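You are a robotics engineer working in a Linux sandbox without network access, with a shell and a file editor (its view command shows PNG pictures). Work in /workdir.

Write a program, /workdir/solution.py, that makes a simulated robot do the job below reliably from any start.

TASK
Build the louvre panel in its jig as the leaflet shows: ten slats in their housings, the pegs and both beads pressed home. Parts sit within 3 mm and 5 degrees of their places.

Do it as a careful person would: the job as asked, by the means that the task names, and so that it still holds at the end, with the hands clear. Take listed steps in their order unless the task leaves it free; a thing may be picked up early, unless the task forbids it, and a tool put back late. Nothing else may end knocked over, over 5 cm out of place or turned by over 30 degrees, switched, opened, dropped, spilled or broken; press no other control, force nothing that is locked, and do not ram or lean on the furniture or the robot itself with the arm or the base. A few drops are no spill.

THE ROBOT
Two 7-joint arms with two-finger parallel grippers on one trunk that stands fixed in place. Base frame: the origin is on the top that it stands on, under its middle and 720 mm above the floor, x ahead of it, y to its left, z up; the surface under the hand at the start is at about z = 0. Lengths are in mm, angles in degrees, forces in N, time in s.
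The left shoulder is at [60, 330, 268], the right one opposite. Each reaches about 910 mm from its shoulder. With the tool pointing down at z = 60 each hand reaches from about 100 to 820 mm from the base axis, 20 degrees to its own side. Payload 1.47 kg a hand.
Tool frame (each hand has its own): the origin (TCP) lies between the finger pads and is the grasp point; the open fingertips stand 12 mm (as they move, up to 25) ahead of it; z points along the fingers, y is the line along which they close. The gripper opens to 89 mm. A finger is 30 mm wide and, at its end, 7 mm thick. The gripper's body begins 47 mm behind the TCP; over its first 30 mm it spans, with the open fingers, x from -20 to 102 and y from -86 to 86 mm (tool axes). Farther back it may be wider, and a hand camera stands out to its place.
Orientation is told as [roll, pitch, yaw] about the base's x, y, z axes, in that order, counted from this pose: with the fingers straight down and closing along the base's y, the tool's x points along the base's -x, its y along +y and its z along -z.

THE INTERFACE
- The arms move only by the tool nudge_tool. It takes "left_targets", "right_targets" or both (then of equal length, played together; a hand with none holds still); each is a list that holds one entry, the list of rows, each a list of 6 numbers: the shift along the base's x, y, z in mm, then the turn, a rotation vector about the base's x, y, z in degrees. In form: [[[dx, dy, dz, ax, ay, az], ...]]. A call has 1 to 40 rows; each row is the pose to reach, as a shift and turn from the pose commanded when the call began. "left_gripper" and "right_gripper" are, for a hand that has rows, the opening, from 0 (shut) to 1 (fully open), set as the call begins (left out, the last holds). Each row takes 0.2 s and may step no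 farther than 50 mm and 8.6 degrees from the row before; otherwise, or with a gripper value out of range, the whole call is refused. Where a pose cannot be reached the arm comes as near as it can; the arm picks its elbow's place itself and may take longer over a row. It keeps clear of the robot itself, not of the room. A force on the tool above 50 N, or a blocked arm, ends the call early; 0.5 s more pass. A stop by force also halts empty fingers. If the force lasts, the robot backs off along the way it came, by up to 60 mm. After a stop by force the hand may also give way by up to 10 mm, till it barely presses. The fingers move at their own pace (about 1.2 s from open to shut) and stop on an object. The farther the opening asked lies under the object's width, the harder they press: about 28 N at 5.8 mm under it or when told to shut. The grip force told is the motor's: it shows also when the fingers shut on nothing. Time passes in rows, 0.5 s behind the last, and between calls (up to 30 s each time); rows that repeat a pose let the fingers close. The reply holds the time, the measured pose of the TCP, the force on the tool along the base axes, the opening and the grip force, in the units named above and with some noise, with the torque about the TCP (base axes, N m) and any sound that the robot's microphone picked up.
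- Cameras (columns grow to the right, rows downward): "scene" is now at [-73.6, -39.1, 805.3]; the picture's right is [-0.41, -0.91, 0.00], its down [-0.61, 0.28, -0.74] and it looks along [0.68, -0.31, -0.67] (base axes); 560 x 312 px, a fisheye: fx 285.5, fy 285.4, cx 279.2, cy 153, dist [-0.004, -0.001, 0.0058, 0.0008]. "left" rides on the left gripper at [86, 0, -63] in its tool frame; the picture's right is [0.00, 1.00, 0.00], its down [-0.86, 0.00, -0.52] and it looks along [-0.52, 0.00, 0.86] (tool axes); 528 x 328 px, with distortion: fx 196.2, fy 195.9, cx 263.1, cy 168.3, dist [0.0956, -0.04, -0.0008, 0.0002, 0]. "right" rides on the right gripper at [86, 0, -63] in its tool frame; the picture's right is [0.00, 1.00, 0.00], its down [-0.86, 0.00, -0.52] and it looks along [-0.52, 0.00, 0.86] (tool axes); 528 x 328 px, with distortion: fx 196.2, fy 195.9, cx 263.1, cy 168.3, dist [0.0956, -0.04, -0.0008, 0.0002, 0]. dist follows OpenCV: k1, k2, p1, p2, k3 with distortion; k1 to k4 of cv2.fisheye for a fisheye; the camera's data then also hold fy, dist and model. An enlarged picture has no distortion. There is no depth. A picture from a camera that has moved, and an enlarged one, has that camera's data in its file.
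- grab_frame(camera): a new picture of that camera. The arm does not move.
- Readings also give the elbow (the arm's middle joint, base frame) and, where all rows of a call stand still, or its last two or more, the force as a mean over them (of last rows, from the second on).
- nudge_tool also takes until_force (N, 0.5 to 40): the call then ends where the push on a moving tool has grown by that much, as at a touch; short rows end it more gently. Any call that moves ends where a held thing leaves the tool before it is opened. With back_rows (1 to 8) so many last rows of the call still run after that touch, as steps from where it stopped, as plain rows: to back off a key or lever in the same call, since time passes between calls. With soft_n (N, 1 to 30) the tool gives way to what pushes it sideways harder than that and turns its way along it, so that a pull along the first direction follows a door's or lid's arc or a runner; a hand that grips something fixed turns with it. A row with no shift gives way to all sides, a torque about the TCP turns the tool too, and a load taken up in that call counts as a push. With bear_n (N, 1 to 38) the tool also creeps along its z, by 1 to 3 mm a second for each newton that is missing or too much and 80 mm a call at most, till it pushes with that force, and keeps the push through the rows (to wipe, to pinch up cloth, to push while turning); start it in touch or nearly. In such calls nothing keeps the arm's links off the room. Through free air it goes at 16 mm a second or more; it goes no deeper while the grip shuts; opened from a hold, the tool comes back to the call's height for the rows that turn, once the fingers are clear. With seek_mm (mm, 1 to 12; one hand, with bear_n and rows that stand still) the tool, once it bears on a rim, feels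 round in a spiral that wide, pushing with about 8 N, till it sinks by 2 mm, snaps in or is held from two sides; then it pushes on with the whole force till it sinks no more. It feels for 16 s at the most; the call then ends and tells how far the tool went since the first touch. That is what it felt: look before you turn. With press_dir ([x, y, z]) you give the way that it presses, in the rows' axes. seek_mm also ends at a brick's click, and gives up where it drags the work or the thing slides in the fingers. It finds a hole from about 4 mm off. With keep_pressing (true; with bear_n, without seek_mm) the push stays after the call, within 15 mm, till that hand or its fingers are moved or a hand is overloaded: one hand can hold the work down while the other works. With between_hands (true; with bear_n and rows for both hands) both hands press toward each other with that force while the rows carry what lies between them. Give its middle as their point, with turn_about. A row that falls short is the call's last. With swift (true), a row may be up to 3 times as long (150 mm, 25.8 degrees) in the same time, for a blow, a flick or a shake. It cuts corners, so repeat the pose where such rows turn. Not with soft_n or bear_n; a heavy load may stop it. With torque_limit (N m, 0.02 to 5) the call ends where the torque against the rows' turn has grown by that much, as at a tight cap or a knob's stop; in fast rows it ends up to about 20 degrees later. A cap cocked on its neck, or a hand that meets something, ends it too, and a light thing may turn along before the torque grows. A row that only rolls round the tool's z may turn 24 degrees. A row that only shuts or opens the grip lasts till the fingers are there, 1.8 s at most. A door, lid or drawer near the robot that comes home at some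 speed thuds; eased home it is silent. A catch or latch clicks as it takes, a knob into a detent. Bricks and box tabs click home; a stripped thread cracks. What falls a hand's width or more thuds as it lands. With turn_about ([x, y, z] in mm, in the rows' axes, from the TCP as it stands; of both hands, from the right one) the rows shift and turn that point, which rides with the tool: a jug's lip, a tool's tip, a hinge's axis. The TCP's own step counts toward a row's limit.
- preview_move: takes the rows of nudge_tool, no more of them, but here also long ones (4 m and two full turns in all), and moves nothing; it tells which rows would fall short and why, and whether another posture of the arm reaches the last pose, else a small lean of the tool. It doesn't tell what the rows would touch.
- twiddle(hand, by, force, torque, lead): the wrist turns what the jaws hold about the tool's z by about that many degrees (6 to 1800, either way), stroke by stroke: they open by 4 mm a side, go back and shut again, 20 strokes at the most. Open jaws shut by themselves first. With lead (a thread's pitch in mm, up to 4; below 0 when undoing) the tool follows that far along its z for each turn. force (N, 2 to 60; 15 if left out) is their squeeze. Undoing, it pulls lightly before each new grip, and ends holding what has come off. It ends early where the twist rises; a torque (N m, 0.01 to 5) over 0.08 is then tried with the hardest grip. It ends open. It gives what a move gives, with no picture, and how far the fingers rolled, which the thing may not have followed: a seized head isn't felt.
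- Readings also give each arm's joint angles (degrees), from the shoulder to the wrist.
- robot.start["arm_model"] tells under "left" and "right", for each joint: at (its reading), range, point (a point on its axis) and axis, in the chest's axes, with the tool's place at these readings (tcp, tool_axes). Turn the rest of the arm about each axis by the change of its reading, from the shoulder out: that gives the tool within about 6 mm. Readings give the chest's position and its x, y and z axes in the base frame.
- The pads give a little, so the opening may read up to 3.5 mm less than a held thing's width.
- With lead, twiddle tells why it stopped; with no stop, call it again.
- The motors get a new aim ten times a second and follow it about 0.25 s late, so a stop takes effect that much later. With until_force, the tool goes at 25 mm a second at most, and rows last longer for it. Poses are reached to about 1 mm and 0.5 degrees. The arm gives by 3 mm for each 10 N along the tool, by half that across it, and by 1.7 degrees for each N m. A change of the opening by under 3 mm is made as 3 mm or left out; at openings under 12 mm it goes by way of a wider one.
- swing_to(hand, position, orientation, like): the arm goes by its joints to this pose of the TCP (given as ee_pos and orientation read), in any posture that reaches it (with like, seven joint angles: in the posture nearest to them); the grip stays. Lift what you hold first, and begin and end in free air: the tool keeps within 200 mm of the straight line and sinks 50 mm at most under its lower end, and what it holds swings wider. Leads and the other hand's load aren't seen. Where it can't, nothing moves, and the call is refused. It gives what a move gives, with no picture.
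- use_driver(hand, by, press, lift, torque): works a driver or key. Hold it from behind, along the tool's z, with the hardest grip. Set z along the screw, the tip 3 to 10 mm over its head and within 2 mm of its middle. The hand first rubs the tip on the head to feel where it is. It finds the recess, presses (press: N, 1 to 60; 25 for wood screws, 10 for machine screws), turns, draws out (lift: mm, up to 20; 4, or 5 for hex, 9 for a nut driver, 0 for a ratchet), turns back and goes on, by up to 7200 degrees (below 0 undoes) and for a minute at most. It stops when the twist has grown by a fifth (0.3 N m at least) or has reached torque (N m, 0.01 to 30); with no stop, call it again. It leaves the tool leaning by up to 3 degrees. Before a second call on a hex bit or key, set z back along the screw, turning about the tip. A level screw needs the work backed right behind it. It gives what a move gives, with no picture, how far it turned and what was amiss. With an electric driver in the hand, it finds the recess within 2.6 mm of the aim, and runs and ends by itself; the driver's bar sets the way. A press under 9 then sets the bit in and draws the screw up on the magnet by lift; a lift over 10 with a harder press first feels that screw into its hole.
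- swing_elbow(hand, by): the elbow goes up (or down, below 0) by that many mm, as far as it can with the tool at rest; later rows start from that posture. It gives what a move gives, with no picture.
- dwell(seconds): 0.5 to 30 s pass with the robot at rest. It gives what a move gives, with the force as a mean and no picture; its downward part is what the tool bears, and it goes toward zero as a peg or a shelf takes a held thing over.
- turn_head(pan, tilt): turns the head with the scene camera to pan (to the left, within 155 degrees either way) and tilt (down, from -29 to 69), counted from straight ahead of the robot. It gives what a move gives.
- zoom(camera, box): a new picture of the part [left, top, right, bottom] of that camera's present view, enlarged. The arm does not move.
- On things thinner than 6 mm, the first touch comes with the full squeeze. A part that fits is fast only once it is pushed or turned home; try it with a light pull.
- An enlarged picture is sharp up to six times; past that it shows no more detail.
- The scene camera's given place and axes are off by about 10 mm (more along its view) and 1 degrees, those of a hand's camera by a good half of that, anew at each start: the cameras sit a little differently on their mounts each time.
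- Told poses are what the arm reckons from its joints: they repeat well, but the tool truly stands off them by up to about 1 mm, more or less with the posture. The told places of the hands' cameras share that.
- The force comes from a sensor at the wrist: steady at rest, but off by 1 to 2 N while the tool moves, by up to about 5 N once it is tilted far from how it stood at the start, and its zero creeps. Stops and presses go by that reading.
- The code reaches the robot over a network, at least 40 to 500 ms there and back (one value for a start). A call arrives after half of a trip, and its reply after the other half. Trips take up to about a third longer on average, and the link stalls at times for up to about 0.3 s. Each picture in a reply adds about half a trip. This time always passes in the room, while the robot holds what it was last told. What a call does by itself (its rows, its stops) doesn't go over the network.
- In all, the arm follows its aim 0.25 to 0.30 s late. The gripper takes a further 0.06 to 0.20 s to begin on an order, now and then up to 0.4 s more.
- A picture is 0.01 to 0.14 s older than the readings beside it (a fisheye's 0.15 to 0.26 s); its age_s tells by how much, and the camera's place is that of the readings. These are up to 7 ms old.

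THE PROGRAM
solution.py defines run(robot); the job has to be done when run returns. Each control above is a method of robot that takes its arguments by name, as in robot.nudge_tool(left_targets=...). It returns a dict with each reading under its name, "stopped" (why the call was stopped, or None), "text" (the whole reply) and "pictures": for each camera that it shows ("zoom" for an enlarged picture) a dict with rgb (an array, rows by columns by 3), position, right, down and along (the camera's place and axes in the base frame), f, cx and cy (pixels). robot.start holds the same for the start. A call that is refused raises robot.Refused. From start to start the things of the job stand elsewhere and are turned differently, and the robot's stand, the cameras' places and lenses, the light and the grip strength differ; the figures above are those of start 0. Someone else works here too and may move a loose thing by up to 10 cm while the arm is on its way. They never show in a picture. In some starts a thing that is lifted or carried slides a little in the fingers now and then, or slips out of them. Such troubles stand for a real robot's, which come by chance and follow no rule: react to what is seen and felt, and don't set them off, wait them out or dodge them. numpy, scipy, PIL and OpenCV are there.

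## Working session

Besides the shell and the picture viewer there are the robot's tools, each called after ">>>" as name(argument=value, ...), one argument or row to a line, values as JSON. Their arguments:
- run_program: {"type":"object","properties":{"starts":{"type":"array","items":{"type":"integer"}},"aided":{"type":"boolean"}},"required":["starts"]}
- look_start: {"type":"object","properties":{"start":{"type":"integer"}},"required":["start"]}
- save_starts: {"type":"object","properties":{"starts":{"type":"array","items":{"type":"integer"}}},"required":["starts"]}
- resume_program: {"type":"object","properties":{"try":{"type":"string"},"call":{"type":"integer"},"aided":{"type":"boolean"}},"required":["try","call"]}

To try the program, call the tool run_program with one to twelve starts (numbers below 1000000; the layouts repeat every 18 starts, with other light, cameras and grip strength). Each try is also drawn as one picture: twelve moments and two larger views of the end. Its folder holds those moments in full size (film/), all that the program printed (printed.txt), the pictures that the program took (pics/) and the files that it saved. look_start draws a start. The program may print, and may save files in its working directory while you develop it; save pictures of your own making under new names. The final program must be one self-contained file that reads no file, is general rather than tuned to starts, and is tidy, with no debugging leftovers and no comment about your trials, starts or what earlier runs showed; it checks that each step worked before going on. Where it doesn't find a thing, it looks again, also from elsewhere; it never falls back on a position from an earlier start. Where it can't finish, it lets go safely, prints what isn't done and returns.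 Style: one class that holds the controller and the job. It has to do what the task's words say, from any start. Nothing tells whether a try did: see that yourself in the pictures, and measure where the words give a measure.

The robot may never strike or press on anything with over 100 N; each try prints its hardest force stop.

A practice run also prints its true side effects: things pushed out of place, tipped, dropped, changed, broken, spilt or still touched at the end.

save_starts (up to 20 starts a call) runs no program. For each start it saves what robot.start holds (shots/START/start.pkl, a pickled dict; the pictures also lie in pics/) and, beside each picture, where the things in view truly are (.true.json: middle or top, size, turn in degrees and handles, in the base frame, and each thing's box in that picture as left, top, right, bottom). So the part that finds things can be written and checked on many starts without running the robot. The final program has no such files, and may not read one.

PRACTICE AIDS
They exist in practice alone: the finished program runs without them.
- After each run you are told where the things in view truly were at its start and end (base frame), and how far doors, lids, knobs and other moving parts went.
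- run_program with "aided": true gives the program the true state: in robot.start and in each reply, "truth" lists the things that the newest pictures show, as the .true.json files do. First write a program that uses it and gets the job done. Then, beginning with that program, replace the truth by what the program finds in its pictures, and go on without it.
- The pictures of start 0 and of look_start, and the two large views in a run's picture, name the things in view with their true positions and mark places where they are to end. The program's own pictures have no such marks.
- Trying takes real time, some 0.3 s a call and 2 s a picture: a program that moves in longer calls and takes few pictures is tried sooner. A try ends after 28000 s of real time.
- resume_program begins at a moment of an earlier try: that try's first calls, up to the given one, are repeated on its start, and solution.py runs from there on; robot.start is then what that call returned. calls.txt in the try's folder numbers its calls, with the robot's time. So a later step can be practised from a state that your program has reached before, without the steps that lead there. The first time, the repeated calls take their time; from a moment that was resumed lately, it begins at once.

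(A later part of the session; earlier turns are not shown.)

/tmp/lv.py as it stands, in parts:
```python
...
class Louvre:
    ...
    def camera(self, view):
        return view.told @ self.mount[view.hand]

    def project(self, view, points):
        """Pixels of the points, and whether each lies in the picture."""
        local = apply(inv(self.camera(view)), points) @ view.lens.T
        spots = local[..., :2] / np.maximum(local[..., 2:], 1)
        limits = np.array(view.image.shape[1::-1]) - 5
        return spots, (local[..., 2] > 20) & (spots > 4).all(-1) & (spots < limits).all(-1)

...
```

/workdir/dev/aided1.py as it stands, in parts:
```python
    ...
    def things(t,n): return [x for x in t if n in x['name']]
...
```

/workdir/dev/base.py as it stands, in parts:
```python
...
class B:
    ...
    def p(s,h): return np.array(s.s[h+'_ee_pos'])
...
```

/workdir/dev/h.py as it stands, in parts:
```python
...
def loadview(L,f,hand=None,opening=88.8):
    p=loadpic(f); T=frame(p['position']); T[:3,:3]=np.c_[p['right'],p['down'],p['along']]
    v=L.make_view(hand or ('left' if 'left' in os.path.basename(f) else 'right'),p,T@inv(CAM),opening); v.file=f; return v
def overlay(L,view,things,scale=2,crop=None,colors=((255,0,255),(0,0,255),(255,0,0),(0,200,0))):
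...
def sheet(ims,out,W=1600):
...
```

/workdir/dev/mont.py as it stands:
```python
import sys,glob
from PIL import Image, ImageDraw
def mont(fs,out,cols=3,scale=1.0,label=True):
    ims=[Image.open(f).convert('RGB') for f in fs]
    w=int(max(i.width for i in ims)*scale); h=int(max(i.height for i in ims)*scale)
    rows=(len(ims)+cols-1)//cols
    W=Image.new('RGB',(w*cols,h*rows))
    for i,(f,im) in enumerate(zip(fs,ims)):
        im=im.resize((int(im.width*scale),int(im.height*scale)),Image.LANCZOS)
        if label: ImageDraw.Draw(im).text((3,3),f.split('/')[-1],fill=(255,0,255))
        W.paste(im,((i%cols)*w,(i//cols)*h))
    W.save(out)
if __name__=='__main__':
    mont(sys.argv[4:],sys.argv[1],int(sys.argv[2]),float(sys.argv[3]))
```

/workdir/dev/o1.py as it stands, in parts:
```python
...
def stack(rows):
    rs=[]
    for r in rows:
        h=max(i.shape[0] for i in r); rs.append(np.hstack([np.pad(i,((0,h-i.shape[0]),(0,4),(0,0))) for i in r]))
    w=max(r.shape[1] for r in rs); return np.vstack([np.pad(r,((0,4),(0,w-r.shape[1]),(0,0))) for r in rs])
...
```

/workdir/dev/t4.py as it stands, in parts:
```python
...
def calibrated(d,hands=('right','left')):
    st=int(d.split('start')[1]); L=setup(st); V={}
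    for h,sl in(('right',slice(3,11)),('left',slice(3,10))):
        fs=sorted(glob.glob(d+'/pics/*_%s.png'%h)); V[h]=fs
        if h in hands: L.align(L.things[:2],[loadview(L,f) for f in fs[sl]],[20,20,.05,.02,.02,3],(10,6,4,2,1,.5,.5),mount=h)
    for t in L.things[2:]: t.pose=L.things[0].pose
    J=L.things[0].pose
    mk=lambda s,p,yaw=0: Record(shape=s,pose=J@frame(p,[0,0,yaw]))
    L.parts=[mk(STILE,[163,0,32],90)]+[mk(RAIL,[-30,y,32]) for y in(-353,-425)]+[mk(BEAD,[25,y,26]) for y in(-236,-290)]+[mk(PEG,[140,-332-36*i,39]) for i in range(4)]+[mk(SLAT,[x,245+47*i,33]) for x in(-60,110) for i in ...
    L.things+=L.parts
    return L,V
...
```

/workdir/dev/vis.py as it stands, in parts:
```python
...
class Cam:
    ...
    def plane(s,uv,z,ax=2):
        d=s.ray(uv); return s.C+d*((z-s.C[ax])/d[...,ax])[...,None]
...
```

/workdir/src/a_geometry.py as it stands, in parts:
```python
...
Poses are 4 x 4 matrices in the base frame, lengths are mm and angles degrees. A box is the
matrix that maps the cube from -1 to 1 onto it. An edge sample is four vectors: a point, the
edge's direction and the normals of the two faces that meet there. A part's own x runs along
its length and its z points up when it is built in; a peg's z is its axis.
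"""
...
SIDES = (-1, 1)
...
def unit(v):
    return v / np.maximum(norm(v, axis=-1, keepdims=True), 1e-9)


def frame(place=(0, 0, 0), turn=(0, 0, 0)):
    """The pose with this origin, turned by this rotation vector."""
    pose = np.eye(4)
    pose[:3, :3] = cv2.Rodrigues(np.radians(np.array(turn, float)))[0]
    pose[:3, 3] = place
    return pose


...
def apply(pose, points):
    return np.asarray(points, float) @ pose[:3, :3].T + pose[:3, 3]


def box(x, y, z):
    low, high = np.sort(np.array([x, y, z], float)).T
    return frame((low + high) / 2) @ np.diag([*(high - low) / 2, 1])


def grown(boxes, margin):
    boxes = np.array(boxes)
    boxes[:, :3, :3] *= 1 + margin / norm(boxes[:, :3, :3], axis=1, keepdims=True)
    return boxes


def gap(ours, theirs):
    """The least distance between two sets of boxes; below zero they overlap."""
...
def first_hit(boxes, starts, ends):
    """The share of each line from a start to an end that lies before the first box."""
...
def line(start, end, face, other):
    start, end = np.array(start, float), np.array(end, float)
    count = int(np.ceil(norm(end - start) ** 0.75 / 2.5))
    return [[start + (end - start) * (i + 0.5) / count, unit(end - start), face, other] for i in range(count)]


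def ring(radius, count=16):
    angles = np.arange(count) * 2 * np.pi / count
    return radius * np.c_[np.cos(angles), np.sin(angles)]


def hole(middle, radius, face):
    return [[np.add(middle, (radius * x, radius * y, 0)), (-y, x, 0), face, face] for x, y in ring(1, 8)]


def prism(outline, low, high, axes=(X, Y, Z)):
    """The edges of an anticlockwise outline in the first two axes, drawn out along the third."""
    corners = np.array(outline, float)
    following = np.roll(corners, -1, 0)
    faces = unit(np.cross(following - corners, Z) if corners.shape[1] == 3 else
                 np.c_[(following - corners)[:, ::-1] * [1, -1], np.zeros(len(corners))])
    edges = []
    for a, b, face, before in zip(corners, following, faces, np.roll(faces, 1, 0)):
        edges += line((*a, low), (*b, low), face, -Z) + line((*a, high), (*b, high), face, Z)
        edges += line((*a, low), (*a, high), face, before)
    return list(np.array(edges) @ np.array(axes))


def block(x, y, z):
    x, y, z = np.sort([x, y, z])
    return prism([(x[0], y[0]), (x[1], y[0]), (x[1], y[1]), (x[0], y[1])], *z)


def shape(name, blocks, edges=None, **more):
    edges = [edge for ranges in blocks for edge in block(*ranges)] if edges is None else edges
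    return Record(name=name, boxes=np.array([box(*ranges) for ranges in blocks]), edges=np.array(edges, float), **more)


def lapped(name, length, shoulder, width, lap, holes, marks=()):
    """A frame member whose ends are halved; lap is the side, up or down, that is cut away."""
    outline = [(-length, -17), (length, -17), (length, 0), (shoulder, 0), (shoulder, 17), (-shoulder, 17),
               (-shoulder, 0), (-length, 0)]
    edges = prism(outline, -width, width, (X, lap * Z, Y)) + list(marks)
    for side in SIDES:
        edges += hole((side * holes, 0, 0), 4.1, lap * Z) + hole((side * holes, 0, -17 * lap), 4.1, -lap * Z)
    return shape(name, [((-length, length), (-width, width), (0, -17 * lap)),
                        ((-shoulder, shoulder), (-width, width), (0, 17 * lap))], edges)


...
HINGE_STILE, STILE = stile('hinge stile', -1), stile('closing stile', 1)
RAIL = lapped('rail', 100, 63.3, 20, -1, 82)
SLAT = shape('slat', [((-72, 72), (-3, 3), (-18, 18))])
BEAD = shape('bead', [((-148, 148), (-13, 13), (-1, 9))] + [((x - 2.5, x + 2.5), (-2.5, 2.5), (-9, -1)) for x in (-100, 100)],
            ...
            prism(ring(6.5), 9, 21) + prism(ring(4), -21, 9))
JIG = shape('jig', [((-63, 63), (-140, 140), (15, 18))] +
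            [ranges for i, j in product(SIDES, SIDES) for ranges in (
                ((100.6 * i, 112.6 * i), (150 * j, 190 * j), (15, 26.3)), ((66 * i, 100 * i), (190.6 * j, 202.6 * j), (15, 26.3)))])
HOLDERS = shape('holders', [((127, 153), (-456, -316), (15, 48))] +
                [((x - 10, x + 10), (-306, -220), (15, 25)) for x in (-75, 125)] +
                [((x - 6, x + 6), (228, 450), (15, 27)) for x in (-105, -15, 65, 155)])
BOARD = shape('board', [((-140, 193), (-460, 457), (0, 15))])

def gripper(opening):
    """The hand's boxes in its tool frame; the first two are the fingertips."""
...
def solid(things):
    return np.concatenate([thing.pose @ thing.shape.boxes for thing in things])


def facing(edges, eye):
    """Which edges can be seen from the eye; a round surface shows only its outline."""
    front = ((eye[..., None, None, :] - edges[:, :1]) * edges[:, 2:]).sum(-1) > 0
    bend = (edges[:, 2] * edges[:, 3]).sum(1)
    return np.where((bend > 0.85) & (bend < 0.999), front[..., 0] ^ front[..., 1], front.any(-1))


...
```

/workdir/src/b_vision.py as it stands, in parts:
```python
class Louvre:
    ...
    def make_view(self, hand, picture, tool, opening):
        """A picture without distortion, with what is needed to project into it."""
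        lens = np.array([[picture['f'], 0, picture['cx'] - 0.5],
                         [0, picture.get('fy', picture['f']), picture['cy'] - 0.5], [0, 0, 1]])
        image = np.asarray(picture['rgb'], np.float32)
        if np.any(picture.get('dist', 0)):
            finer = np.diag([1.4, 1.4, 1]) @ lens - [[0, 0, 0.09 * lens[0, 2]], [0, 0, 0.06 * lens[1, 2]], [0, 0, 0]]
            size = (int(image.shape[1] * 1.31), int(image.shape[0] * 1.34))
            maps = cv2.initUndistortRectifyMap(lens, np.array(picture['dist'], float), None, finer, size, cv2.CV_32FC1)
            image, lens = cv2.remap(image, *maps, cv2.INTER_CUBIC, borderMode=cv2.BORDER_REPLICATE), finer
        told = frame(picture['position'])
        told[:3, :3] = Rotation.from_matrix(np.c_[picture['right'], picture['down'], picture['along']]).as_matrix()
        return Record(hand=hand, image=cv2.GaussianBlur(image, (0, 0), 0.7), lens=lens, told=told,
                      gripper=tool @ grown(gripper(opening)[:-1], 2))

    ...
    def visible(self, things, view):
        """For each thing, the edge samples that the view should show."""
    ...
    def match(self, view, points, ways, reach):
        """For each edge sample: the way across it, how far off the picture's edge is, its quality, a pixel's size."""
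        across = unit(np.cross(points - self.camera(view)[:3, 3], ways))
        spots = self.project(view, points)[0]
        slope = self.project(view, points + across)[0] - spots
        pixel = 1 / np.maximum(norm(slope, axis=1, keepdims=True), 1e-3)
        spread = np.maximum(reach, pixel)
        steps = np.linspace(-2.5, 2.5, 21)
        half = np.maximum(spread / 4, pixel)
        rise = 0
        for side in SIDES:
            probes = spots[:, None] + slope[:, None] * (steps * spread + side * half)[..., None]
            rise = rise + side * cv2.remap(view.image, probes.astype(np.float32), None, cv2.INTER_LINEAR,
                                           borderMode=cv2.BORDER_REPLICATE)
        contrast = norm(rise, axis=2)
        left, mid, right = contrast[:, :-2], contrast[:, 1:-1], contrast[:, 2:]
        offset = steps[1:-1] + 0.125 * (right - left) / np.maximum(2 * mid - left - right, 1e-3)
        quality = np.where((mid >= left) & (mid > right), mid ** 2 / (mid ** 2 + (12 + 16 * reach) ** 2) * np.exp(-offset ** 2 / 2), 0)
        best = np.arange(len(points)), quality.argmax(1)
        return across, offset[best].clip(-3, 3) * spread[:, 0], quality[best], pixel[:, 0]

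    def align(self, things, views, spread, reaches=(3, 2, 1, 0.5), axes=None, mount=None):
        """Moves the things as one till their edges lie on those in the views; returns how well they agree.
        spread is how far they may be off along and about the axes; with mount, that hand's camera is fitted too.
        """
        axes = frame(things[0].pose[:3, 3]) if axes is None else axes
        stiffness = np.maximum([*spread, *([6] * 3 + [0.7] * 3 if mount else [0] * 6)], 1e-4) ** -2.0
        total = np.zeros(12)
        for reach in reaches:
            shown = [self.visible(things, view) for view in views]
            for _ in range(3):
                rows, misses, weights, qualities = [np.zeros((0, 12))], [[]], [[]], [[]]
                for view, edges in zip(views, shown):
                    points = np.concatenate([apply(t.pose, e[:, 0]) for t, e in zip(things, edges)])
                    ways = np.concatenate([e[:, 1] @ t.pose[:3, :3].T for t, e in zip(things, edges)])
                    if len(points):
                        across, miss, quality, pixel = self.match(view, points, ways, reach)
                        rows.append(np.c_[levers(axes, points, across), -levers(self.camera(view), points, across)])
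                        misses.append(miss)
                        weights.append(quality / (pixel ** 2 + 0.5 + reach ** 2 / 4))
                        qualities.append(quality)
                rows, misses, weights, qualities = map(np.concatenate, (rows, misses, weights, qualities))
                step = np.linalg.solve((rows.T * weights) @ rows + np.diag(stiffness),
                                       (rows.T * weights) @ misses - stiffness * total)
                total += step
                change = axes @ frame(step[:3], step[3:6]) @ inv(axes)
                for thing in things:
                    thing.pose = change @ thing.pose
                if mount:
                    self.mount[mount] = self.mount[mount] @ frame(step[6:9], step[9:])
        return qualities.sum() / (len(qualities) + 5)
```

View /workdir/pics/m2.png

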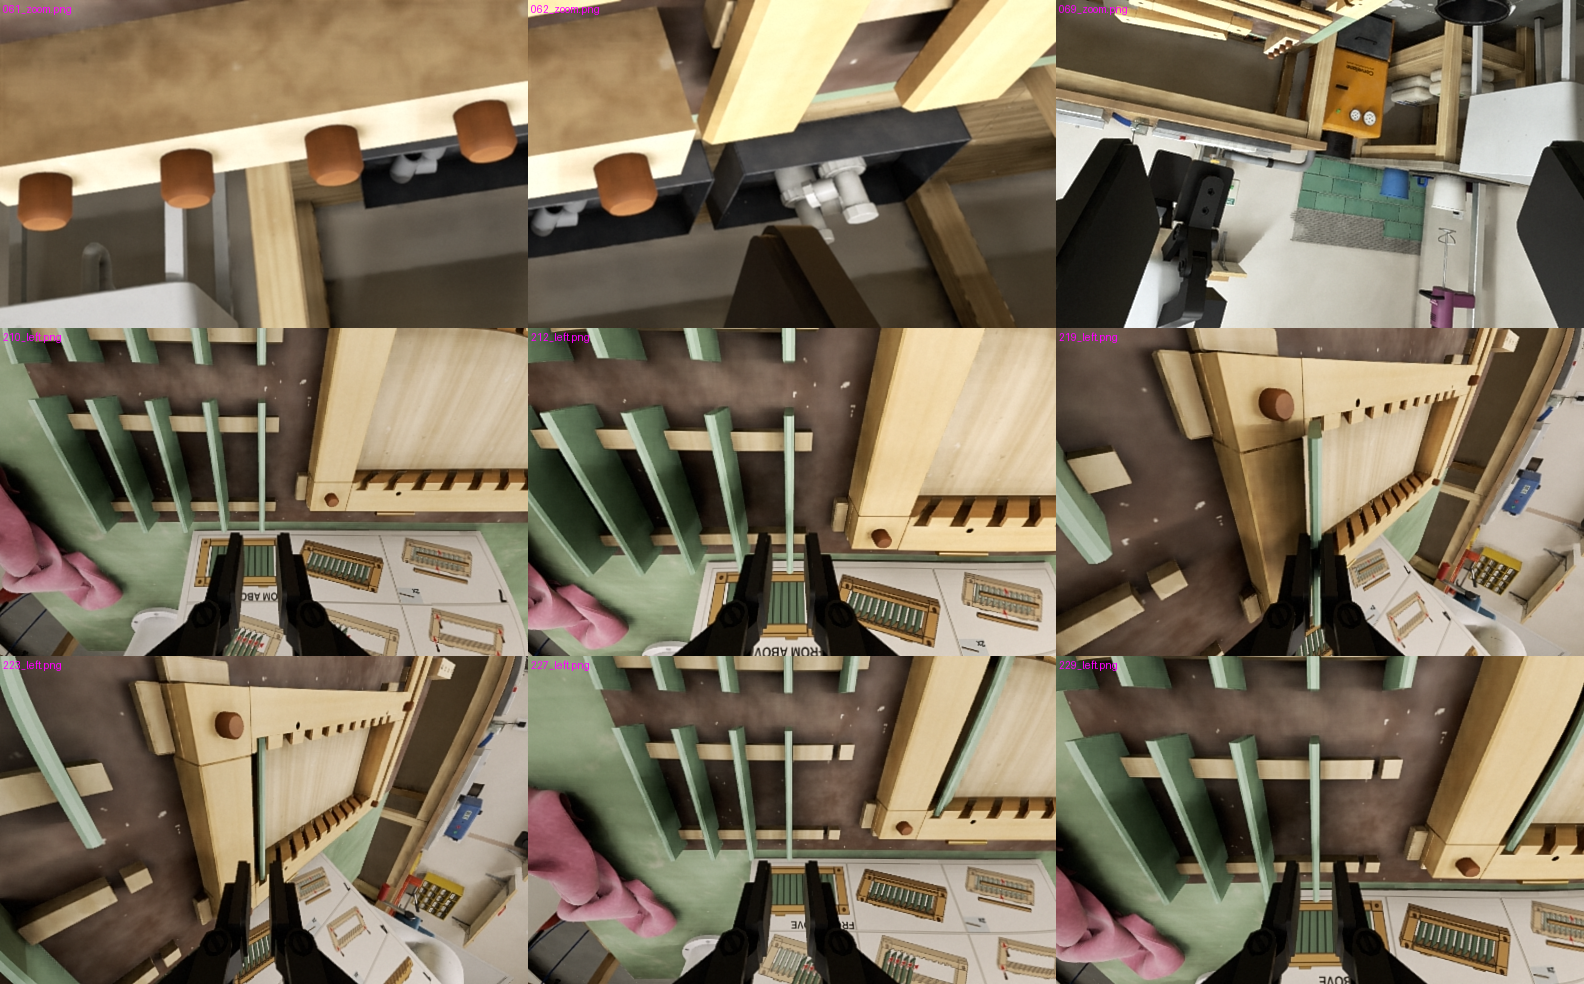

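```bash
cd /workdir; python3 - <<'EOF'
s=open('src/a_geometry.py').read()
a=s.index("SLAT = shape"); b=s.index("JIG = shape")
s=s[:a]+"""SLAT = shape('slat', [((-72, 72), (-3, 3), (-18, 18))],
             prism([(3, -16.1), (3, 16.1), (0.8, 18), (-0.8, 18), (-3, 16.1), (-3, -16.1), (-0.8, -18), (0.8, -18)],
                   -72, 72, (Y, Z, X)))
BEAD = shape('bead', [((-148, 148), (-13, 13), (-1, 9))] + [((x - 2, x + 2), (-2, 2), (-9, -1)) for x in (-100, 100)],
             prism([(13, -1), (13, 6.8), (10.4, 9), (-10.4, 9), (-13, 6.8), (-13, -1)], -148, 148, (Y, Z, X)))
PEG = shape('peg', [((-6, 6), (-6, 6), (9, 21)), ((-3.5, 3.5), (-3.5, 3.5), (-21, 9))],
            prism(ring(6.3, 12), 9, 20) + prism(ring(4, 12), -20.5, 9))
"""+s[b:]
s=s.replace("(bend > 0.85)","(bend > 0.72)")
s=s.replace("[((x - 6, x + 6), (228, 450), (15, 27)) for x in (-105, -15, 65, 155)]","[((x - 7, x + 7), (228, 450), (15, 26.5)) for x in (-110, -10, 60, 160)]").replace("((127, 153), (-456, -316), (15, 48))","((127, 153), (-456, -316), (15, 47.5))").replace("(-460, 457)","(-460, 458)").replace("(-140, 193)","(-141, 192)")
open('src/a_geometry.py','w').write(s)
EOF
cat > dev/t5.py <<'EOF'
from t4 import *
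def col(L,vs,P):
    c=[]
    for v in vs:
        s,ok=L.project(v,P); ok&=first_hit(v.gripper,P,L.camera(v)[:3,3])==1
        c+=list(v.image[s[ok,1].round().astype(int),s[ok,0].round().astype(int)])
    return np.array(c)
def f(c):
    l=np.log(c+3); a=l[:,0]-l[:,1]; b=l[:,1]-l[:,2]
    return '%3d %5.2f(%.2f)%5.2f(%.2f)'%(np.median(c[:,1]),np.median(a),a.std(),np.median(b),b.std())
for d in sorted(glob.glob('runs/016_start*')):
    L,V=calibrated(d); J=L.things[0].pose
    for h in('right','left'):
        vs=[loadview(L,f_) for f_ in (V[h][1:5] if h=='right' else V[h][1:4])]
        ax=np.linspace(-1,1,9)[:,None]*X
        print(d[14:].rjust(2),h[0],'pack',f(col(L,vs,apply(J,ax[:,[1,0,2]]*100+[0,0,18]))),'| wood',f(col(L,vs,apply(L.things[1].pose,ax*130+[0,8,10]))),'| slat',f(col(L,vs,np.concatenate([apply(p.pose,ax*50+[0,0,10]) for p in L.parts[9:]]))),
          '| board',f(col(L,vs,apply(J,ax[:,[1,0,2]]*100+[90,0,15]))),'| table',f(col(L,vs,apply(J,ax[:,[1,0,2]]*300+[228,0,0]))),'| peg',f(col(L,vs,np.concatenate([apply(p.pose,[[0,0,17]]) for p in L.parts[5:9]]))) if h=='right' else '')
EOF
python3 dev/t5.py
```

```text
 0 r pack 230  0.06(0.01) 0.12(0.02) | wood 219  0.09(0.02) 0.23(0.04) | slat 158 -0.15(0.04) 0.18(0.05) | board 116  0.20(0.02) 0.14(0.01) | table 201  0.07(0.13) 0.20(0.15) | peg 129  0.34(0.05) 0.38(0.06)
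 0 l pack 222  0.09(0.01) 0.15(0.02) | wood 222  0.12(0.01) 0.25(0.01) | slat 166 -0.10(0.05) 0.18(0.06) | board 117  0.22(0.01) 0.17(0.01) | table 174  0.14(0.13) 0.33(0.15) | peg 
10 r pack 241  0.05(0.03) 0.16(0.05) | wood 231  0.10(0.03) 0.31(0.04) | slat 136 -0.21(0.03) 0.27(0.02) | board 115  0.21(0.01) 0.19(0.02) | table 208 -0.07(0.01) 0.18(0.02) | peg 126  0.36(0.04) 0.41(0.06)
10 l pack 205  0.05(0.02) 0.15(0.05) | wood 201  0.08(0.01) 0.23(0.03) | slat 123 -0.19(0.06) 0.23(0.08) | board 106  0.17(0.02) 0.15(0.02) | table 175 -0.10(0.01) 0.18(0.02) | peg 
11 r pack 218  0.06(0.01) 0.12(0.02) | wood 202  0.09(0.01) 0.22(0.04) | slat 134 -0.18(0.04) 0.21(0.04) | board 112  0.18(0.02) 0.14(0.01) | table 196 -0.07(0.01) 0.15(0.02) | peg 137  0.32(0.02) 0.37(0.01)
11 l pack 228  0.02(0.01) 0.09(0.01) | wood 218  0.05(0.01) 0.17(0.01) | slat 180 -0.16(0.05) 0.11(0.05) | board 129  0.13(0.01) 0.10(0.01) | table 211 -0.11(0.01) 0.12(0.01) | peg 
16 r pack 205  0.07(0.01) 0.15(0.02) | wood 192  0.11(0.02) 0.27(0.04) | slat 126 -0.15(0.05) 0.25(0.07) | board 105  0.22(0.02) 0.19(0.02) | table 176 -0.05(0.01) 0.20(0.02) | peg 112  0.35(0.06) 0.44(0.07)
16 l pack 221  0.08(0.01) 0.14(0.02) | wood 215  0.10(0.01) 0.24(0.01) | slat 170 -0.11(0.06) 0.17(0.07) | board 117  0.21(0.01) 0.17(0.01) | table 198 -0.06(0.01) 0.19(0.02) | peg 
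17 r pack 224  0.12(0.03) 0.16(0.02) | wood 216  0.16(0.03) 0.27(0.04) | slat 164 -0.06(0.04) 0.20(0.05) | board 116  0.27(0.02) 0.18(0.01) | table 199  0.01(0.01) 0.19(0.02) | peg 127  0.42(0.03) 0.42(0.03)
17 l pack 253  0.00(0.02) 0.10(0.05) | wood 252  0.01(0.02) 0.20(0.06) | slat 195 -0.15(0.06) 0.14(0.06) | board 142  0.15(0.01) 0.13(0.01) | table 227 -0.09(0.01) 0.15(0.01) | peg 
19 r pack 247  0.01(0.01) 0.09(0.03) | wood 237  0.04(0.02) 0.19(0.04) | slat 153 -0.24(0.05) 0.17(0.04) | board 127  0.13(0.02) 0.10(0.01) | table 213 -0.13(0.01) 0.12(0.02) | peg 137  0.29(0.04) 0.34(0.04)
19 l pack 231  0.06(0.01) 0.10(0.01) | wood 228  0.08(0.01) 0.19(0.01) | slat 181 -0.14(0.05) 0.12(0.05) | board 122  0.17(0.01) 0.10(0.01) | table 197 -0.09(0.01) 0.13(0.01) | peg 
24 r pack 212  0.07(0.01) 0.16(0.02) | wood 199  0.10(0.01) 0.28(0.05) | slat 122 -0.19(0.04) 0.29(0.06) | board 104  0.21(0.02) 0.20(0.01) | table 184 -0.07(0.01) 0.22(0.02) | peg 124  0.35(0.02) 0.43(0.02)
24 l pack 190  0.08(0.01) 0.14(0.02) | wood 194  0.11(0.01) 0.23(0.01) | slat 142 -0.11(0.05) 0.17(0.07) | board 100  0.21(0.01) 0.17(0.01) | table 168 -0.06(0.01) 0.18(0.02) | peg 
25 r pack 230  0.03(0.01) 0.12(0.02) | wood 222  0.07(0.02) 0.22(0.04) | slat 150 -0.21(0.04) 0.22(0.04) | board 119  0.18(0.02) 0.14(0.01) | table 199 -0.09(0.01) 0.16(0.02) | peg 132  0.31(0.02) 0.37(0.01)
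25 l pack 208  0.07(0.01) 0.13(0.01) | wood 200  0.10(0.01) 0.22(0.01) | slat 155 -0.12(0.05) 0.16(0.07) | board 115  0.19(0.02) 0.15(0.01) | table 185 -0.07(0.01) 0.17(0.02) | peg 
30 r pack 217  0.07(0.01) 0.14(0.02) | wood 210  0.10(0.02) 0.26(0.05) | slat 131 -0.15(0.04) 0.25(0.06) | board 108  0.23(0.02) 0.18(0.01) | table 189 -0.05(0.09) 0.19(0.09) | peg 121  0.37(0.03) 0.42(0.03)
30 l pack 253  0.00(0.02) 0.15(0.03) | wood 250  0.01(0.02) 0.25(0.02) | slat 206 -0.11(0.04) 0.17(0.06) | board 136  0.20(0.01) 0.18(0.01) | table 218 -0.07(0.05) 0.22(0.04) | peg 
 5 r pack 214  0.01(0.01) 0.11(0.02) | wood 212  0.04(0.01) 0.22(0.03) | slat 146 -0.19(0.04) 0.17(0.05) | board 110  0.17(0.01) 0.15(0.01) | table 186 -0.11(0.01) 0.16(0.02) | peg 116  0.32(0.05) 0.39(0.05)
 5 l pack 225  0.02(0.01) 0.12(0.02) | wood 227  0.04(0.01) 0.20(0.02) | slat 158 -0.17(0.05) 0.16(0.07) | board 117  0.16(0.02) 0.15(0.01) | table 192 -0.11(0.01) 0.17(0.02) | peg 
```

```bash
cd /workdir; python3 - <<'EOF'
s=open('src/a_geometry.py').read()
s=s.replace("""    return [[start + (end - start) * (i + 0.5) / count, unit(end - start), face, other] for i in range(count)]""",
"""    step = (end - start) / count
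    return [[start + step * (i + 0.5), step, face, other] for i in range(count)]""")
s=s.replace("(-y, x, 0), face, face]","(-y * radius * 0.8, x * radius * 0.8, 0), face, face]")
s=s.replace("""    faces = unit(np.cross(following - corners, Z) if corners.shape[1] == 3 else
                 np.c_[(following - corners)[:, ::-1] * [1, -1], np.zeros(len(corners))])
""","""    faces = unit((following - corners) @ [-Y, X])
""")
s=s.replace("""def shape(name, blocks, edges=None, **more):
    edges = [edge for ranges in blocks for edge in block(*ranges)] if edges is None else edges
    return Record(name=name, boxes=np.array([box(*ranges) for ranges in blocks]), edges=np.array(edges, float), **more)
""","""def wooden(red, yellow):
    return (red > -0.03) & (yellow > red + 0.02)


def green(red, yellow):
    return (red < -0.03) & (yellow > 0.02)


def brown(red, yellow):
    return (red > 0.22) & (yellow > 0.26) & (yellow < 1.6 * red)


def shape(name, blocks, edges=None, colour=wooden, alike=((0, 0, 0),)):
    \"\"\"A thing's boxes, edges and colour, and the turns that leave it looking the same.\"\"\"
    edges = [edge for ranges in blocks for edge in block(*ranges)] if edges is None else edges
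    return Record(name=name, boxes=np.array([box(*ranges) for ranges in blocks]), edges=np.array(edges, float),
                  body=np.sort(blocks[0]), half=np.abs(blocks).max((0, 2)), colour=colour,
                  stops={x for ranges in blocks[:2] for x in ranges[0]}, alike=[frame(turn=turn) for turn in alike])
""")
s=s.replace("def lapped(name, length, shoulder, width, lap, holes, marks=()):","def lapped(name, length, shoulder, width, lap, holes, marks=(), **more):").replace("(0, 17 * lap))], edges)","(0, 17 * lap))], edges, **more)")
s=s.replace("RAIL = lapped('rail', 100, 63.3, 20, -1, 82)","RAIL = lapped('rail', 100, 63.3, 20, -1, 82, alike=(0 * Z, 180 * Z))")
s=s.replace("-72, 72, (Y, Z, X)))","-72, 72, (Y, Z, X)), green, (0 * Z, 180 * X, 180 * Y, 180 * Z))")
s=s.replace("-148, 148, (Y, Z, X)))","-148, 148, (Y, Z, X)),\n             alike=(0 * Z, 180 * Z))")
a=s.index("PEG = shape"); b=s.index("JIG = shape")
s=s[:a]+"""PEG = shape('peg', [((-21, 9), (-3.5, 3.5), (-3.5, 3.5)), ((9, 21), (-6, 6), (-6, 6))],
            prism(ring(6.3, 12), 9, 20, (Y, Z, X)) + prism(ring(4, 12), -20.5, 9, (Y, Z, X)), brown,
            [turn * X for turn in range(0, 360, 15)])
"""+s[b:]
s=s.replace("its length and its z points up when it is built in; a peg's z is its axis.","its length, a peg's towards its head; the z of the others points up when they are built in.")
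s=s.replace("An edge sample is four vectors: a point, the\nedge's direction and","An edge sample is four vectors: a point, the\nstretch of edge around it and")
open('src/a_geometry.py','w').write(s)

s=open('src/b_vision.py').read()
s=s.replace("gripper=tool @ grown(gripper(opening)[:-1], 2))","gripper=tool @ grown(gripper(opening)[:-1], 2), segments=None)")
s=s.replace("rows, misses, weights, qualities = [np.zeros((0, 12))], [[]], [[]], [[]]","rows, misses, weights = [np.zeros((0, 12))], [[]], [[]]").replace("                        qualities.append(quality)\n","").replace("rows, misses, weights, qualities = map(np.concatenate, (rows, misses, weights, qualities))","rows, misses, weights = map(np.concatenate, (rows, misses, weights))")
s=s.replace("        return qualities.sum() / (len(qualities) + 5)\n","""        return self.agreement(things, views)

    def agreement(self, things, views):
        \"\"\"From 0 to 1: how well the views show the things' edges and colours where they are thought to be.\"\"\"
        found, expected = 0, 40
        for view in views:
            for thing, edges in zip(things, self.visible(things, view)):
                if len(edges):
                    edges = edges @ thing.pose[:3, :3].T
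                    points, lengths = edges[:, 0] + thing.pose[:3, 3], norm(edges[:, 1], axis=1) + 2
                    spots = self.project(view, points - 3.3 * unit(edges[:, 2] + edges[:, 3]))[0]
                    tones = np.log(sample(view.image, spots[None])[0].clip(0) + 3)
                    right = thing.shape.colour(tones[:, 0] - tones[:, 1], tones[:, 1] - tones[:, 2])
                    found += (self.match(view, points, edges[:, 1], 0.7)[2] * (0.2 + 0.8 * right)) @ lengths
                    expected += lengths.sum()
        return found / expected

    def unexplained(self, view, known):
        \"\"\"The view's straight edges that no known thing accounts for, and for eight directions the nearness to them.\"\"\"
        if view.segments is None:
            planes = view.image.mean(2), 128 + 2.5 * (view.image[..., 0] - view.image[..., 1])
            found = [cv2.createLineSegmentDetector().detect(plane.clip(0, 255).astype(np.uint8))[0] for plane in planes]
            view.segments = np.concatenate([np.zeros((0, 1, 4))] + [f for f in found if f is not None]).reshape(-1, 2, 2)
        camera = self.camera(view)
        rays = np.dstack([view.segments, np.ones((len(view.segments), 2))]) @ inv(view.lens).T @ camera[:3, :3].T
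        free = first_hit(view.gripper, camera[:3, 3] + 400 * rays.mean(1), camera[:3, 3]) == 1
        segments, rays = view.segments[free], rays[free]
        blank = np.ones((8, *view.image.shape[:2]), np.uint8)
        for (a, b), layer in zip(segments.round().astype(int), heading(segments[:, 1] - segments[:, 0], 0.4).T):
            for i in set(layer):
                cv2.line(blank[i], a, b, 0)
        for thing, edges in zip(known, self.visible(known, view)):
            ends = self.project(view, apply(thing.pose, edges[:, :1] + edges[:, 1:2] * [[-0.6], [0.6]]))[0]
            for (a, b), layer in zip(ends.round().astype(int), heading(ends[:, 1] - ends[:, 0], 0.9).T):
                for i in set(layer):
                    cv2.line(blank[i], a, b, 1, 4)
        near = np.exp(-np.array([cv2.distanceTransform(layer, cv2.DIST_L2, 3).clip(0, 20) for layer in blank]) ** 2 / 12)
        return rays, near

    def nearness(self, view, near, points, ways):
        \"\"\"For edge samples: how near they lie to an unexplained edge of their direction, and whether they are in view.\"\"\"
        spots, inside = self.project(view, points)
        layer = heading(self.project(view, points + unit(ways))[0] - spots)[0]
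        spots = (spots * inside[..., None] + 0.5).astype(int)
        return near[layer, spots[..., 1], spots[..., 0]], inside

    def search(self, thing, views, region, keep=16):
        \"\"\"Looks for the thing anywhere in the region and in any pose; returns the agreement of the best pose.\"\"\"
        form, thing.pose = thing.shape, None
        known = [other for other in self.things if other.pose is not None]
        maps = [self.unexplained(view, known) for view in views]
        poses = np.concatenate([along(form, self.lines(form, i, views, maps, region)) for i in range(len(views))])
        for count, survivors in ((24, 1500), (150, 400)):
            edges = form.edges[np.unique(np.searchsorted(
                np.cumsum(norm(form.edges[:, 1], axis=1)),
                np.linspace(0, 0.999, count) * norm(form.edges[:, 1], axis=1).sum()))]
            scores = np.zeros(len(poses))
            for (view, (_, near)), first in product(zip(views, maps), range(0, len(poses), 4000)):
                turns, places = poses[first:first + 4000, :3, :3], poses[first:first + 4000, None, :3, 3]
                value, inside = self.nearness(view, near, edges[:, 0] @ turns.transpose(0, 2, 1) + places,
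                                              edges[:, 1] @ turns.transpose(0, 2, 1))
                shown = inside & facing(edges, ((self.camera(view)[:3, 3] - places) @ turns)[:, 0])
                scores[first:first + 4000] += ((value - 0.25) * shown).sum(1)
            poses = poses[np.argsort(-scores)[:survivors]]
        world = solid(known) if known else np.zeros((0, 4, 4))
        tried, results = [], [(0, None)]
        for pose in poses:
            if len(tried) < keep and not any(same(form, pose, other, 6, 12) for other in tried) \\
                    and gap(pose @ form.boxes, world) > -8:
                tried.append(pose)
                thing.pose = pose
                score = self.align([thing], views, [8, 8, 8, 8, 8, 8], (3, 1.5, 0.7))
                if not known or -3.5 < gap(thing.pose @ form.boxes, world) < 4:
                    results.append((score, thing.pose))
        score, thing.pose = max(results, key=lambda result: result[0])
        return score

    def lines(self, form, index, views, maps, region, count=60):
        \"\"\"Lines in space that could be long edges of the shape: one view's edges, lifted to where the others see them.\"\"\"
        eye, rays = self.camera(views[index])[:3, 3], maps[index][0]
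        rays = rays[(rays[..., 2] < -0.2).all(1)]
        levels = np.array(list(product(np.arange(3, 90, 6), repeat=2)))
        ends = eye + rays[:, None] * ((levels - eye[2]) / rays[:, None, :, 2])[..., None]
        ways = ends[:, :, 1] - ends[:, :, 0]
        lengths, rise = norm(ways, axis=2) / form.half[0] / 2, abs(unit(ways)[..., 2])
        able = (lengths > 0.25) & (lengths < 1.15) & (rise < 0.7) & (abs(apply(inv(region), ends)) < 1).all((2, 3))
        points = ends[able][:, :1] + ways[able][:, None] * np.linspace(0.1, 0.9, 5)[:, None]
        scores = np.full(able.shape, -9.0)
        scores[able] = -0.3 * rise[able]
        for i, (view, (_, near)) in enumerate(zip(views, maps)):
            value, inside = self.nearness(view, near, points, ways[able][:, None])
            scores[able] += ((value - 0.4) * inside).mean(1) if i != index else 9 * (value.mean(1).clip(0, 0.6) - 0.55)
        best = np.arange(len(rays))[:, None], np.argsort(-scores, 1)[:, :3]
        worth = (scores[best] * lengths[best]).ravel()
        return ends[best].reshape(-1, 2, 3)[np.argsort(-worth)[:min(count, (worth > 0).sum())]]
""")
s=s.replace("""            probes = spots[:, None] + slope[:, None] * (steps * spread + side * half)[..., None]
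            rise = rise + side * cv2.remap(view.image, probes.astype(np.float32), None, cv2.INTER_LINEAR,
                                           borderMode=cv2.BORDER_REPLICATE)
""","""            rise += side * sample(view.image, spots[:, None] + slope[:, None] * (steps * spread + side * half)[..., None])
""")
open('src/b_vision.py','w').write(s)
open('src/a_geometry.py','a').write('''

def sample(image, spots):
    return cv2.remap(image, spots.astype(np.float32), None, cv2.INTER_LINEAR, borderMode=cv2.BORDER_REPLICATE)


def heading(ways, slack=0):
    """Which of eight directions in a picture the ways have, give or take the slack."""
    eighths = np.arctan2(ways[..., 1], ways[..., 0]) * 8 / np.pi
    return np.array([(eighths + more).round().astype(int) % 8 for more in {0, -slack, slack}])


def offsets(form, pose, other):
    """The distance and the angle between two poses of a shape."""
    change = inv(other) @ pose
    cosine = change[0, 0] if form is PEG else max((np.trace(change @ turn) - 2) / 2 for turn in form.alike)
    return norm(change[:3, 3]), np.degrees(np.arccos(np.clip(cosine, -1, 1)))


def same(form, pose, other, distance, angle):
    return bool(np.all(np.less(offsets(form, pose, other), (distance, angle))))


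def along(form, lines):
    """Every pose that puts an upper long edge of the shape on one of the lines, starting at one of its ends."""
    faces = []
    for roll, yaw in product((0, 90, 180, 270), (0, 180)):
        face = frame(turn=yaw * Z) @ frame(turn=roll * X)
        if not any(same(form, face, other, 1, 1) for other in faces):
            faces.append(face)
    rolls = (0,) if form in (PEG, JIG) else (-32, -16, 0, 16, 32, 45)
    inner = []
    for face, roll, side, stop in product(faces[:1] if form is JIG else faces, rolls, SIDES, form.stops):
        corners = apply(face, form.body.T if form in (PEG, JIG, BEAD) else [-form.half, form.half])
        corner = (stop * face[0, 0], corners[:, 1].max() * side, 0 if form is PEG else corners[:, 2].max())
        if corner[0] < 0:
            inner.append(frame(turn=roll * X) @ frame(np.negative(corner)) @ face)
    lines = np.concatenate([lines, lines[:, ::-1]])
    outer = np.tile(np.eye(4), (len(lines), 1, 1))
    ways = unit(lines[:, 1] - lines[:, 0])
    level = unit(np.cross(Z, ways))
    outer[:, :3] = np.stack([ways, level, np.cross(ways, level), lines[:, 0]], -1)
    return (outer[:, None] @ np.array(inner)).reshape(-1, 4, 4)
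''')
s=open('src/a_geometry.py').read()
s=s.replace("rolls = (0,) if form in (PEG, JIG)","rolls = (0,) if form is PEG or form is JIG").replace("form.body.T if form in (PEG, JIG, BEAD) else [-form.half, form.half]","form.body.T")
s=s.replace("body=np.sort(blocks[0]), half","body=np.sort(blocks[0] if body is None else body), half").replace("alike=((0, 0, 0),)):","alike=((0, 0, 0),), body=None):").replace("(0, 17 * lap))], edges, **more)","(0, 17 * lap))], edges,\n                 body=((-length, length), (-width, width), (-17, 17)), **more)")
s=s.replace("stops={x for ranges in blocks[:2] for x in ranges[0]}","stops={x for ranges in blocks[:1 if edges is None else 2] for x in ranges[0]}")
s=s.replace("JIG = shape('jig', [((-63, 63), (-140, 140), (15, 18))] +","JIG = shape('jig', [((-63, 63), (-140, 140), (15, 18))] +")
open('src/a_geometry.py','w').write(s)
s=open('dev/t4.py').read()
s=s.replace("mk(PEG,[140,-332-36*i,39]) for","Record(shape=PEG,pose=J@frame([140,-332-36*i,39],[0,-90,0])) for")
open('dev/t4.py','w').write(s)
EOF
cat > dev/t6.py <<'EOF'
from t4 import *
ims=[]
for d in sorted(glob.glob('runs/016_start*')):
    L,V=calibrated(d); J=L.things[0].pose
    L.things.append(Record(shape=shape('table',[((-600,238),(-500,700),(-30,0))]),pose=J))
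    vr=[loadview(L,f) for f in V['right'][1:5]]
    lost=[]
    for p in L.parts[:9]:
        q=L.align([p],vr,[3,3,1,1,1,2],(2,1,.5))
        if q<.35: lost.append(p); p.pose=None
    for p in lost:
        t0=time.time(); q=L.search(p,vr,J@box((-200,260),(-560,560),(-5,100)))
        print(d,p.shape.name,'%.2f'%q,None if p.pose is None else np.r_[p.pose[:3,3],Rotation.from_matrix(p.pose[:3,:3]).as_euler('xyz',degrees=True)],'%.1fs'%(time.time()-t0))
        if p.pose is not None: ims.append(overlay(L,vr[1 if p.shape is RAIL else 2],[p],1.3,crop=25))
sheet(ims,'pics/t6.png')
EOF
python3 dev/t6.py; for d in runs/016_start*; do grep -m3 PICK $d/log.txt | tr '\n' ' '; echo $d; done
```

```text
runs/016_start0 closing stile 0.76 [719.57 -91.93  18.49  89.04  -0.06  87.12] 4.4s
runs/016_start0 rail 0.79 [ 454.68 -499.26   31.39    0.27   -0.02  179.07] 2.9s
runs/016_start10 rail 0.78 [ 458.02 -361.38   22.83  -27.45   -0.04  175.64] 3.0s
runs/016_start11 rail 0.72 [ 453.81 -615.23   23.1    25.05    0.08    5.13] 3.0s
runs/016_start16 rail 0.76 [ 418.18 -634.57   19.22   87.53   -0.14   -8.33] 3.0s
runs/016_start17 rail 0.51 [ 723.56 -322.26   57.33  -32.88  -28.31  106.95] 3.1s
runs/016_start19 rail 0.75 [ 442.29 -577.47   31.34   -0.16    0.09   18.51] 2.9s
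runs/016_start24 rail 0.78 [ 388.37 -554.41   30.92   -0.33   -0.02  173.12] 2.8s
runs/016_start25 rail 0.68 [ 395.22 -560.62   31.9    -0.88    0.09 -175.51] 2.7s
runs/016_start30 closing stile 0.76 [ 680.07 -103.03   31.95    0.79    0.11  -81.45] 3.8s
runs/016_start5 rail 0.77 [ 488.84 -603.61   26.67  -18.58    4.87 -166.24] 2.7s
PICK ('closing stile', [720.0, -91.0, 18.0], 87.0, 90) runs/016_start0
PICK ('closing stile', [610.0, 123.0, 32.0], 90.0, 0) PICK ('louvre rail', [417.0, -230.0, 32.0], 90.0, 0) PICK ('louvre rail', [458.0, -362.0, 24.0], 86.0, 28) runs/016_start10
PICK ('closing stile', [660.0, -127.0, 32.0], 90.0, 0) PICK ('louvre rail', [467.0, -480.0, 32.0], 90.0, 0) PICK ('louvre rail', [454.0, -614.0, 23.0], -85.0, 26) runs/016_start11
PICK ('closing stile', [660.0, -127.0, 32.0], 90.0, 0) PICK ('louvre rail', [467.0, -480.0, 32.0], 90.0, 0) PICK ('louvre rail', [420.0, -633.0, 20.0], 104.0, 90) runs/016_start16
PICK ('closing stile', [660.0, -227.0, 32.0], 90.0, 0) PICK ('louvre rail', [467.0, -580.0, 32.0], 90.0, 0) PICK ('louvre rail', [458.0, -675.0, 32.0], -112.0, 0) runs/016_start17
PICK ('closing stile', [660.0, -127.0, 32.0], 90.0, 0) PICK ('louvre rail', [467.0, -480.0, 32.0], 90.0, 0) PICK ('louvre rail', [442.0, -576.0, 32.0], 109.0, 0) runs/016_start19
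PICK ('closing stile', [660.0, -127.0, 32.0], 90.0, 0) PICK ('louvre rail', [467.0, -480.0, 32.0], 90.0, 0) PICK ('louvre rail', [389.0, -555.0, 32.0], -97.0, 0) runs/016_start24
PICK ('closing stile', [660.0, -127.0, 32.0], 90.0, 0) PICK ('louvre rail', [467.0, -480.0, 32.0], 90.0, 0) PICK ('louvre rail', [395.0, -562.0, 32.0], -86.0, 0) runs/016_start25
PICK ('closing stile', [680.0, -103.0, 32.0], -81.0, 0) PICK ('louvre rail', [467.0, -480.0, 32.0], 90.0, 0) PICK ('louvre rail', [467.0, -552.0, 32.0], 90.0, 0) runs/016_start30
PICK ('closing stile', [660.0, -127.0, 32.0], 90.0, 0) PICK ('louvre rail', [467.0, -480.0, 32.0], 90.0, 0) PICK ('louvre rail', [489.0, -602.0, 27.0], 106.0, 20) runs/016_start5
```

View /workdir/pics/t6.png

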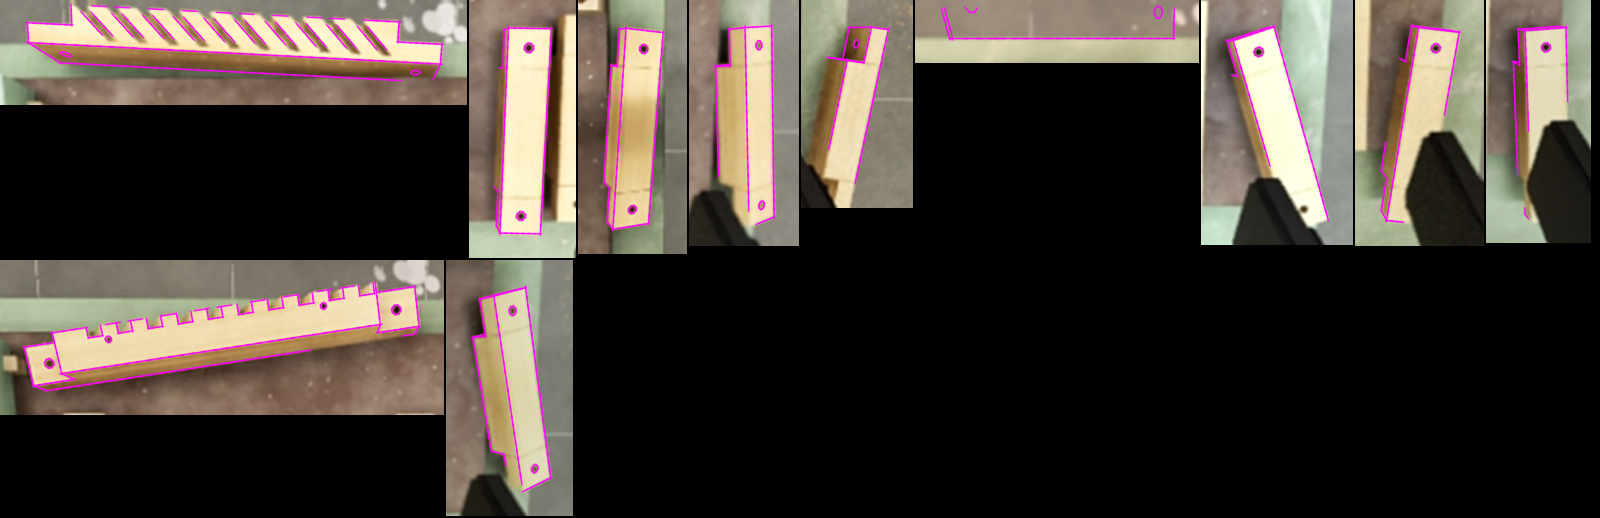

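```bash
cd /workdir; python3 dev/mont.py pics/m3.png 2 1.2 $(ls runs/016_start17/pics/*_right.png | sed -n 2,3p)
```

```text
(no output)
```

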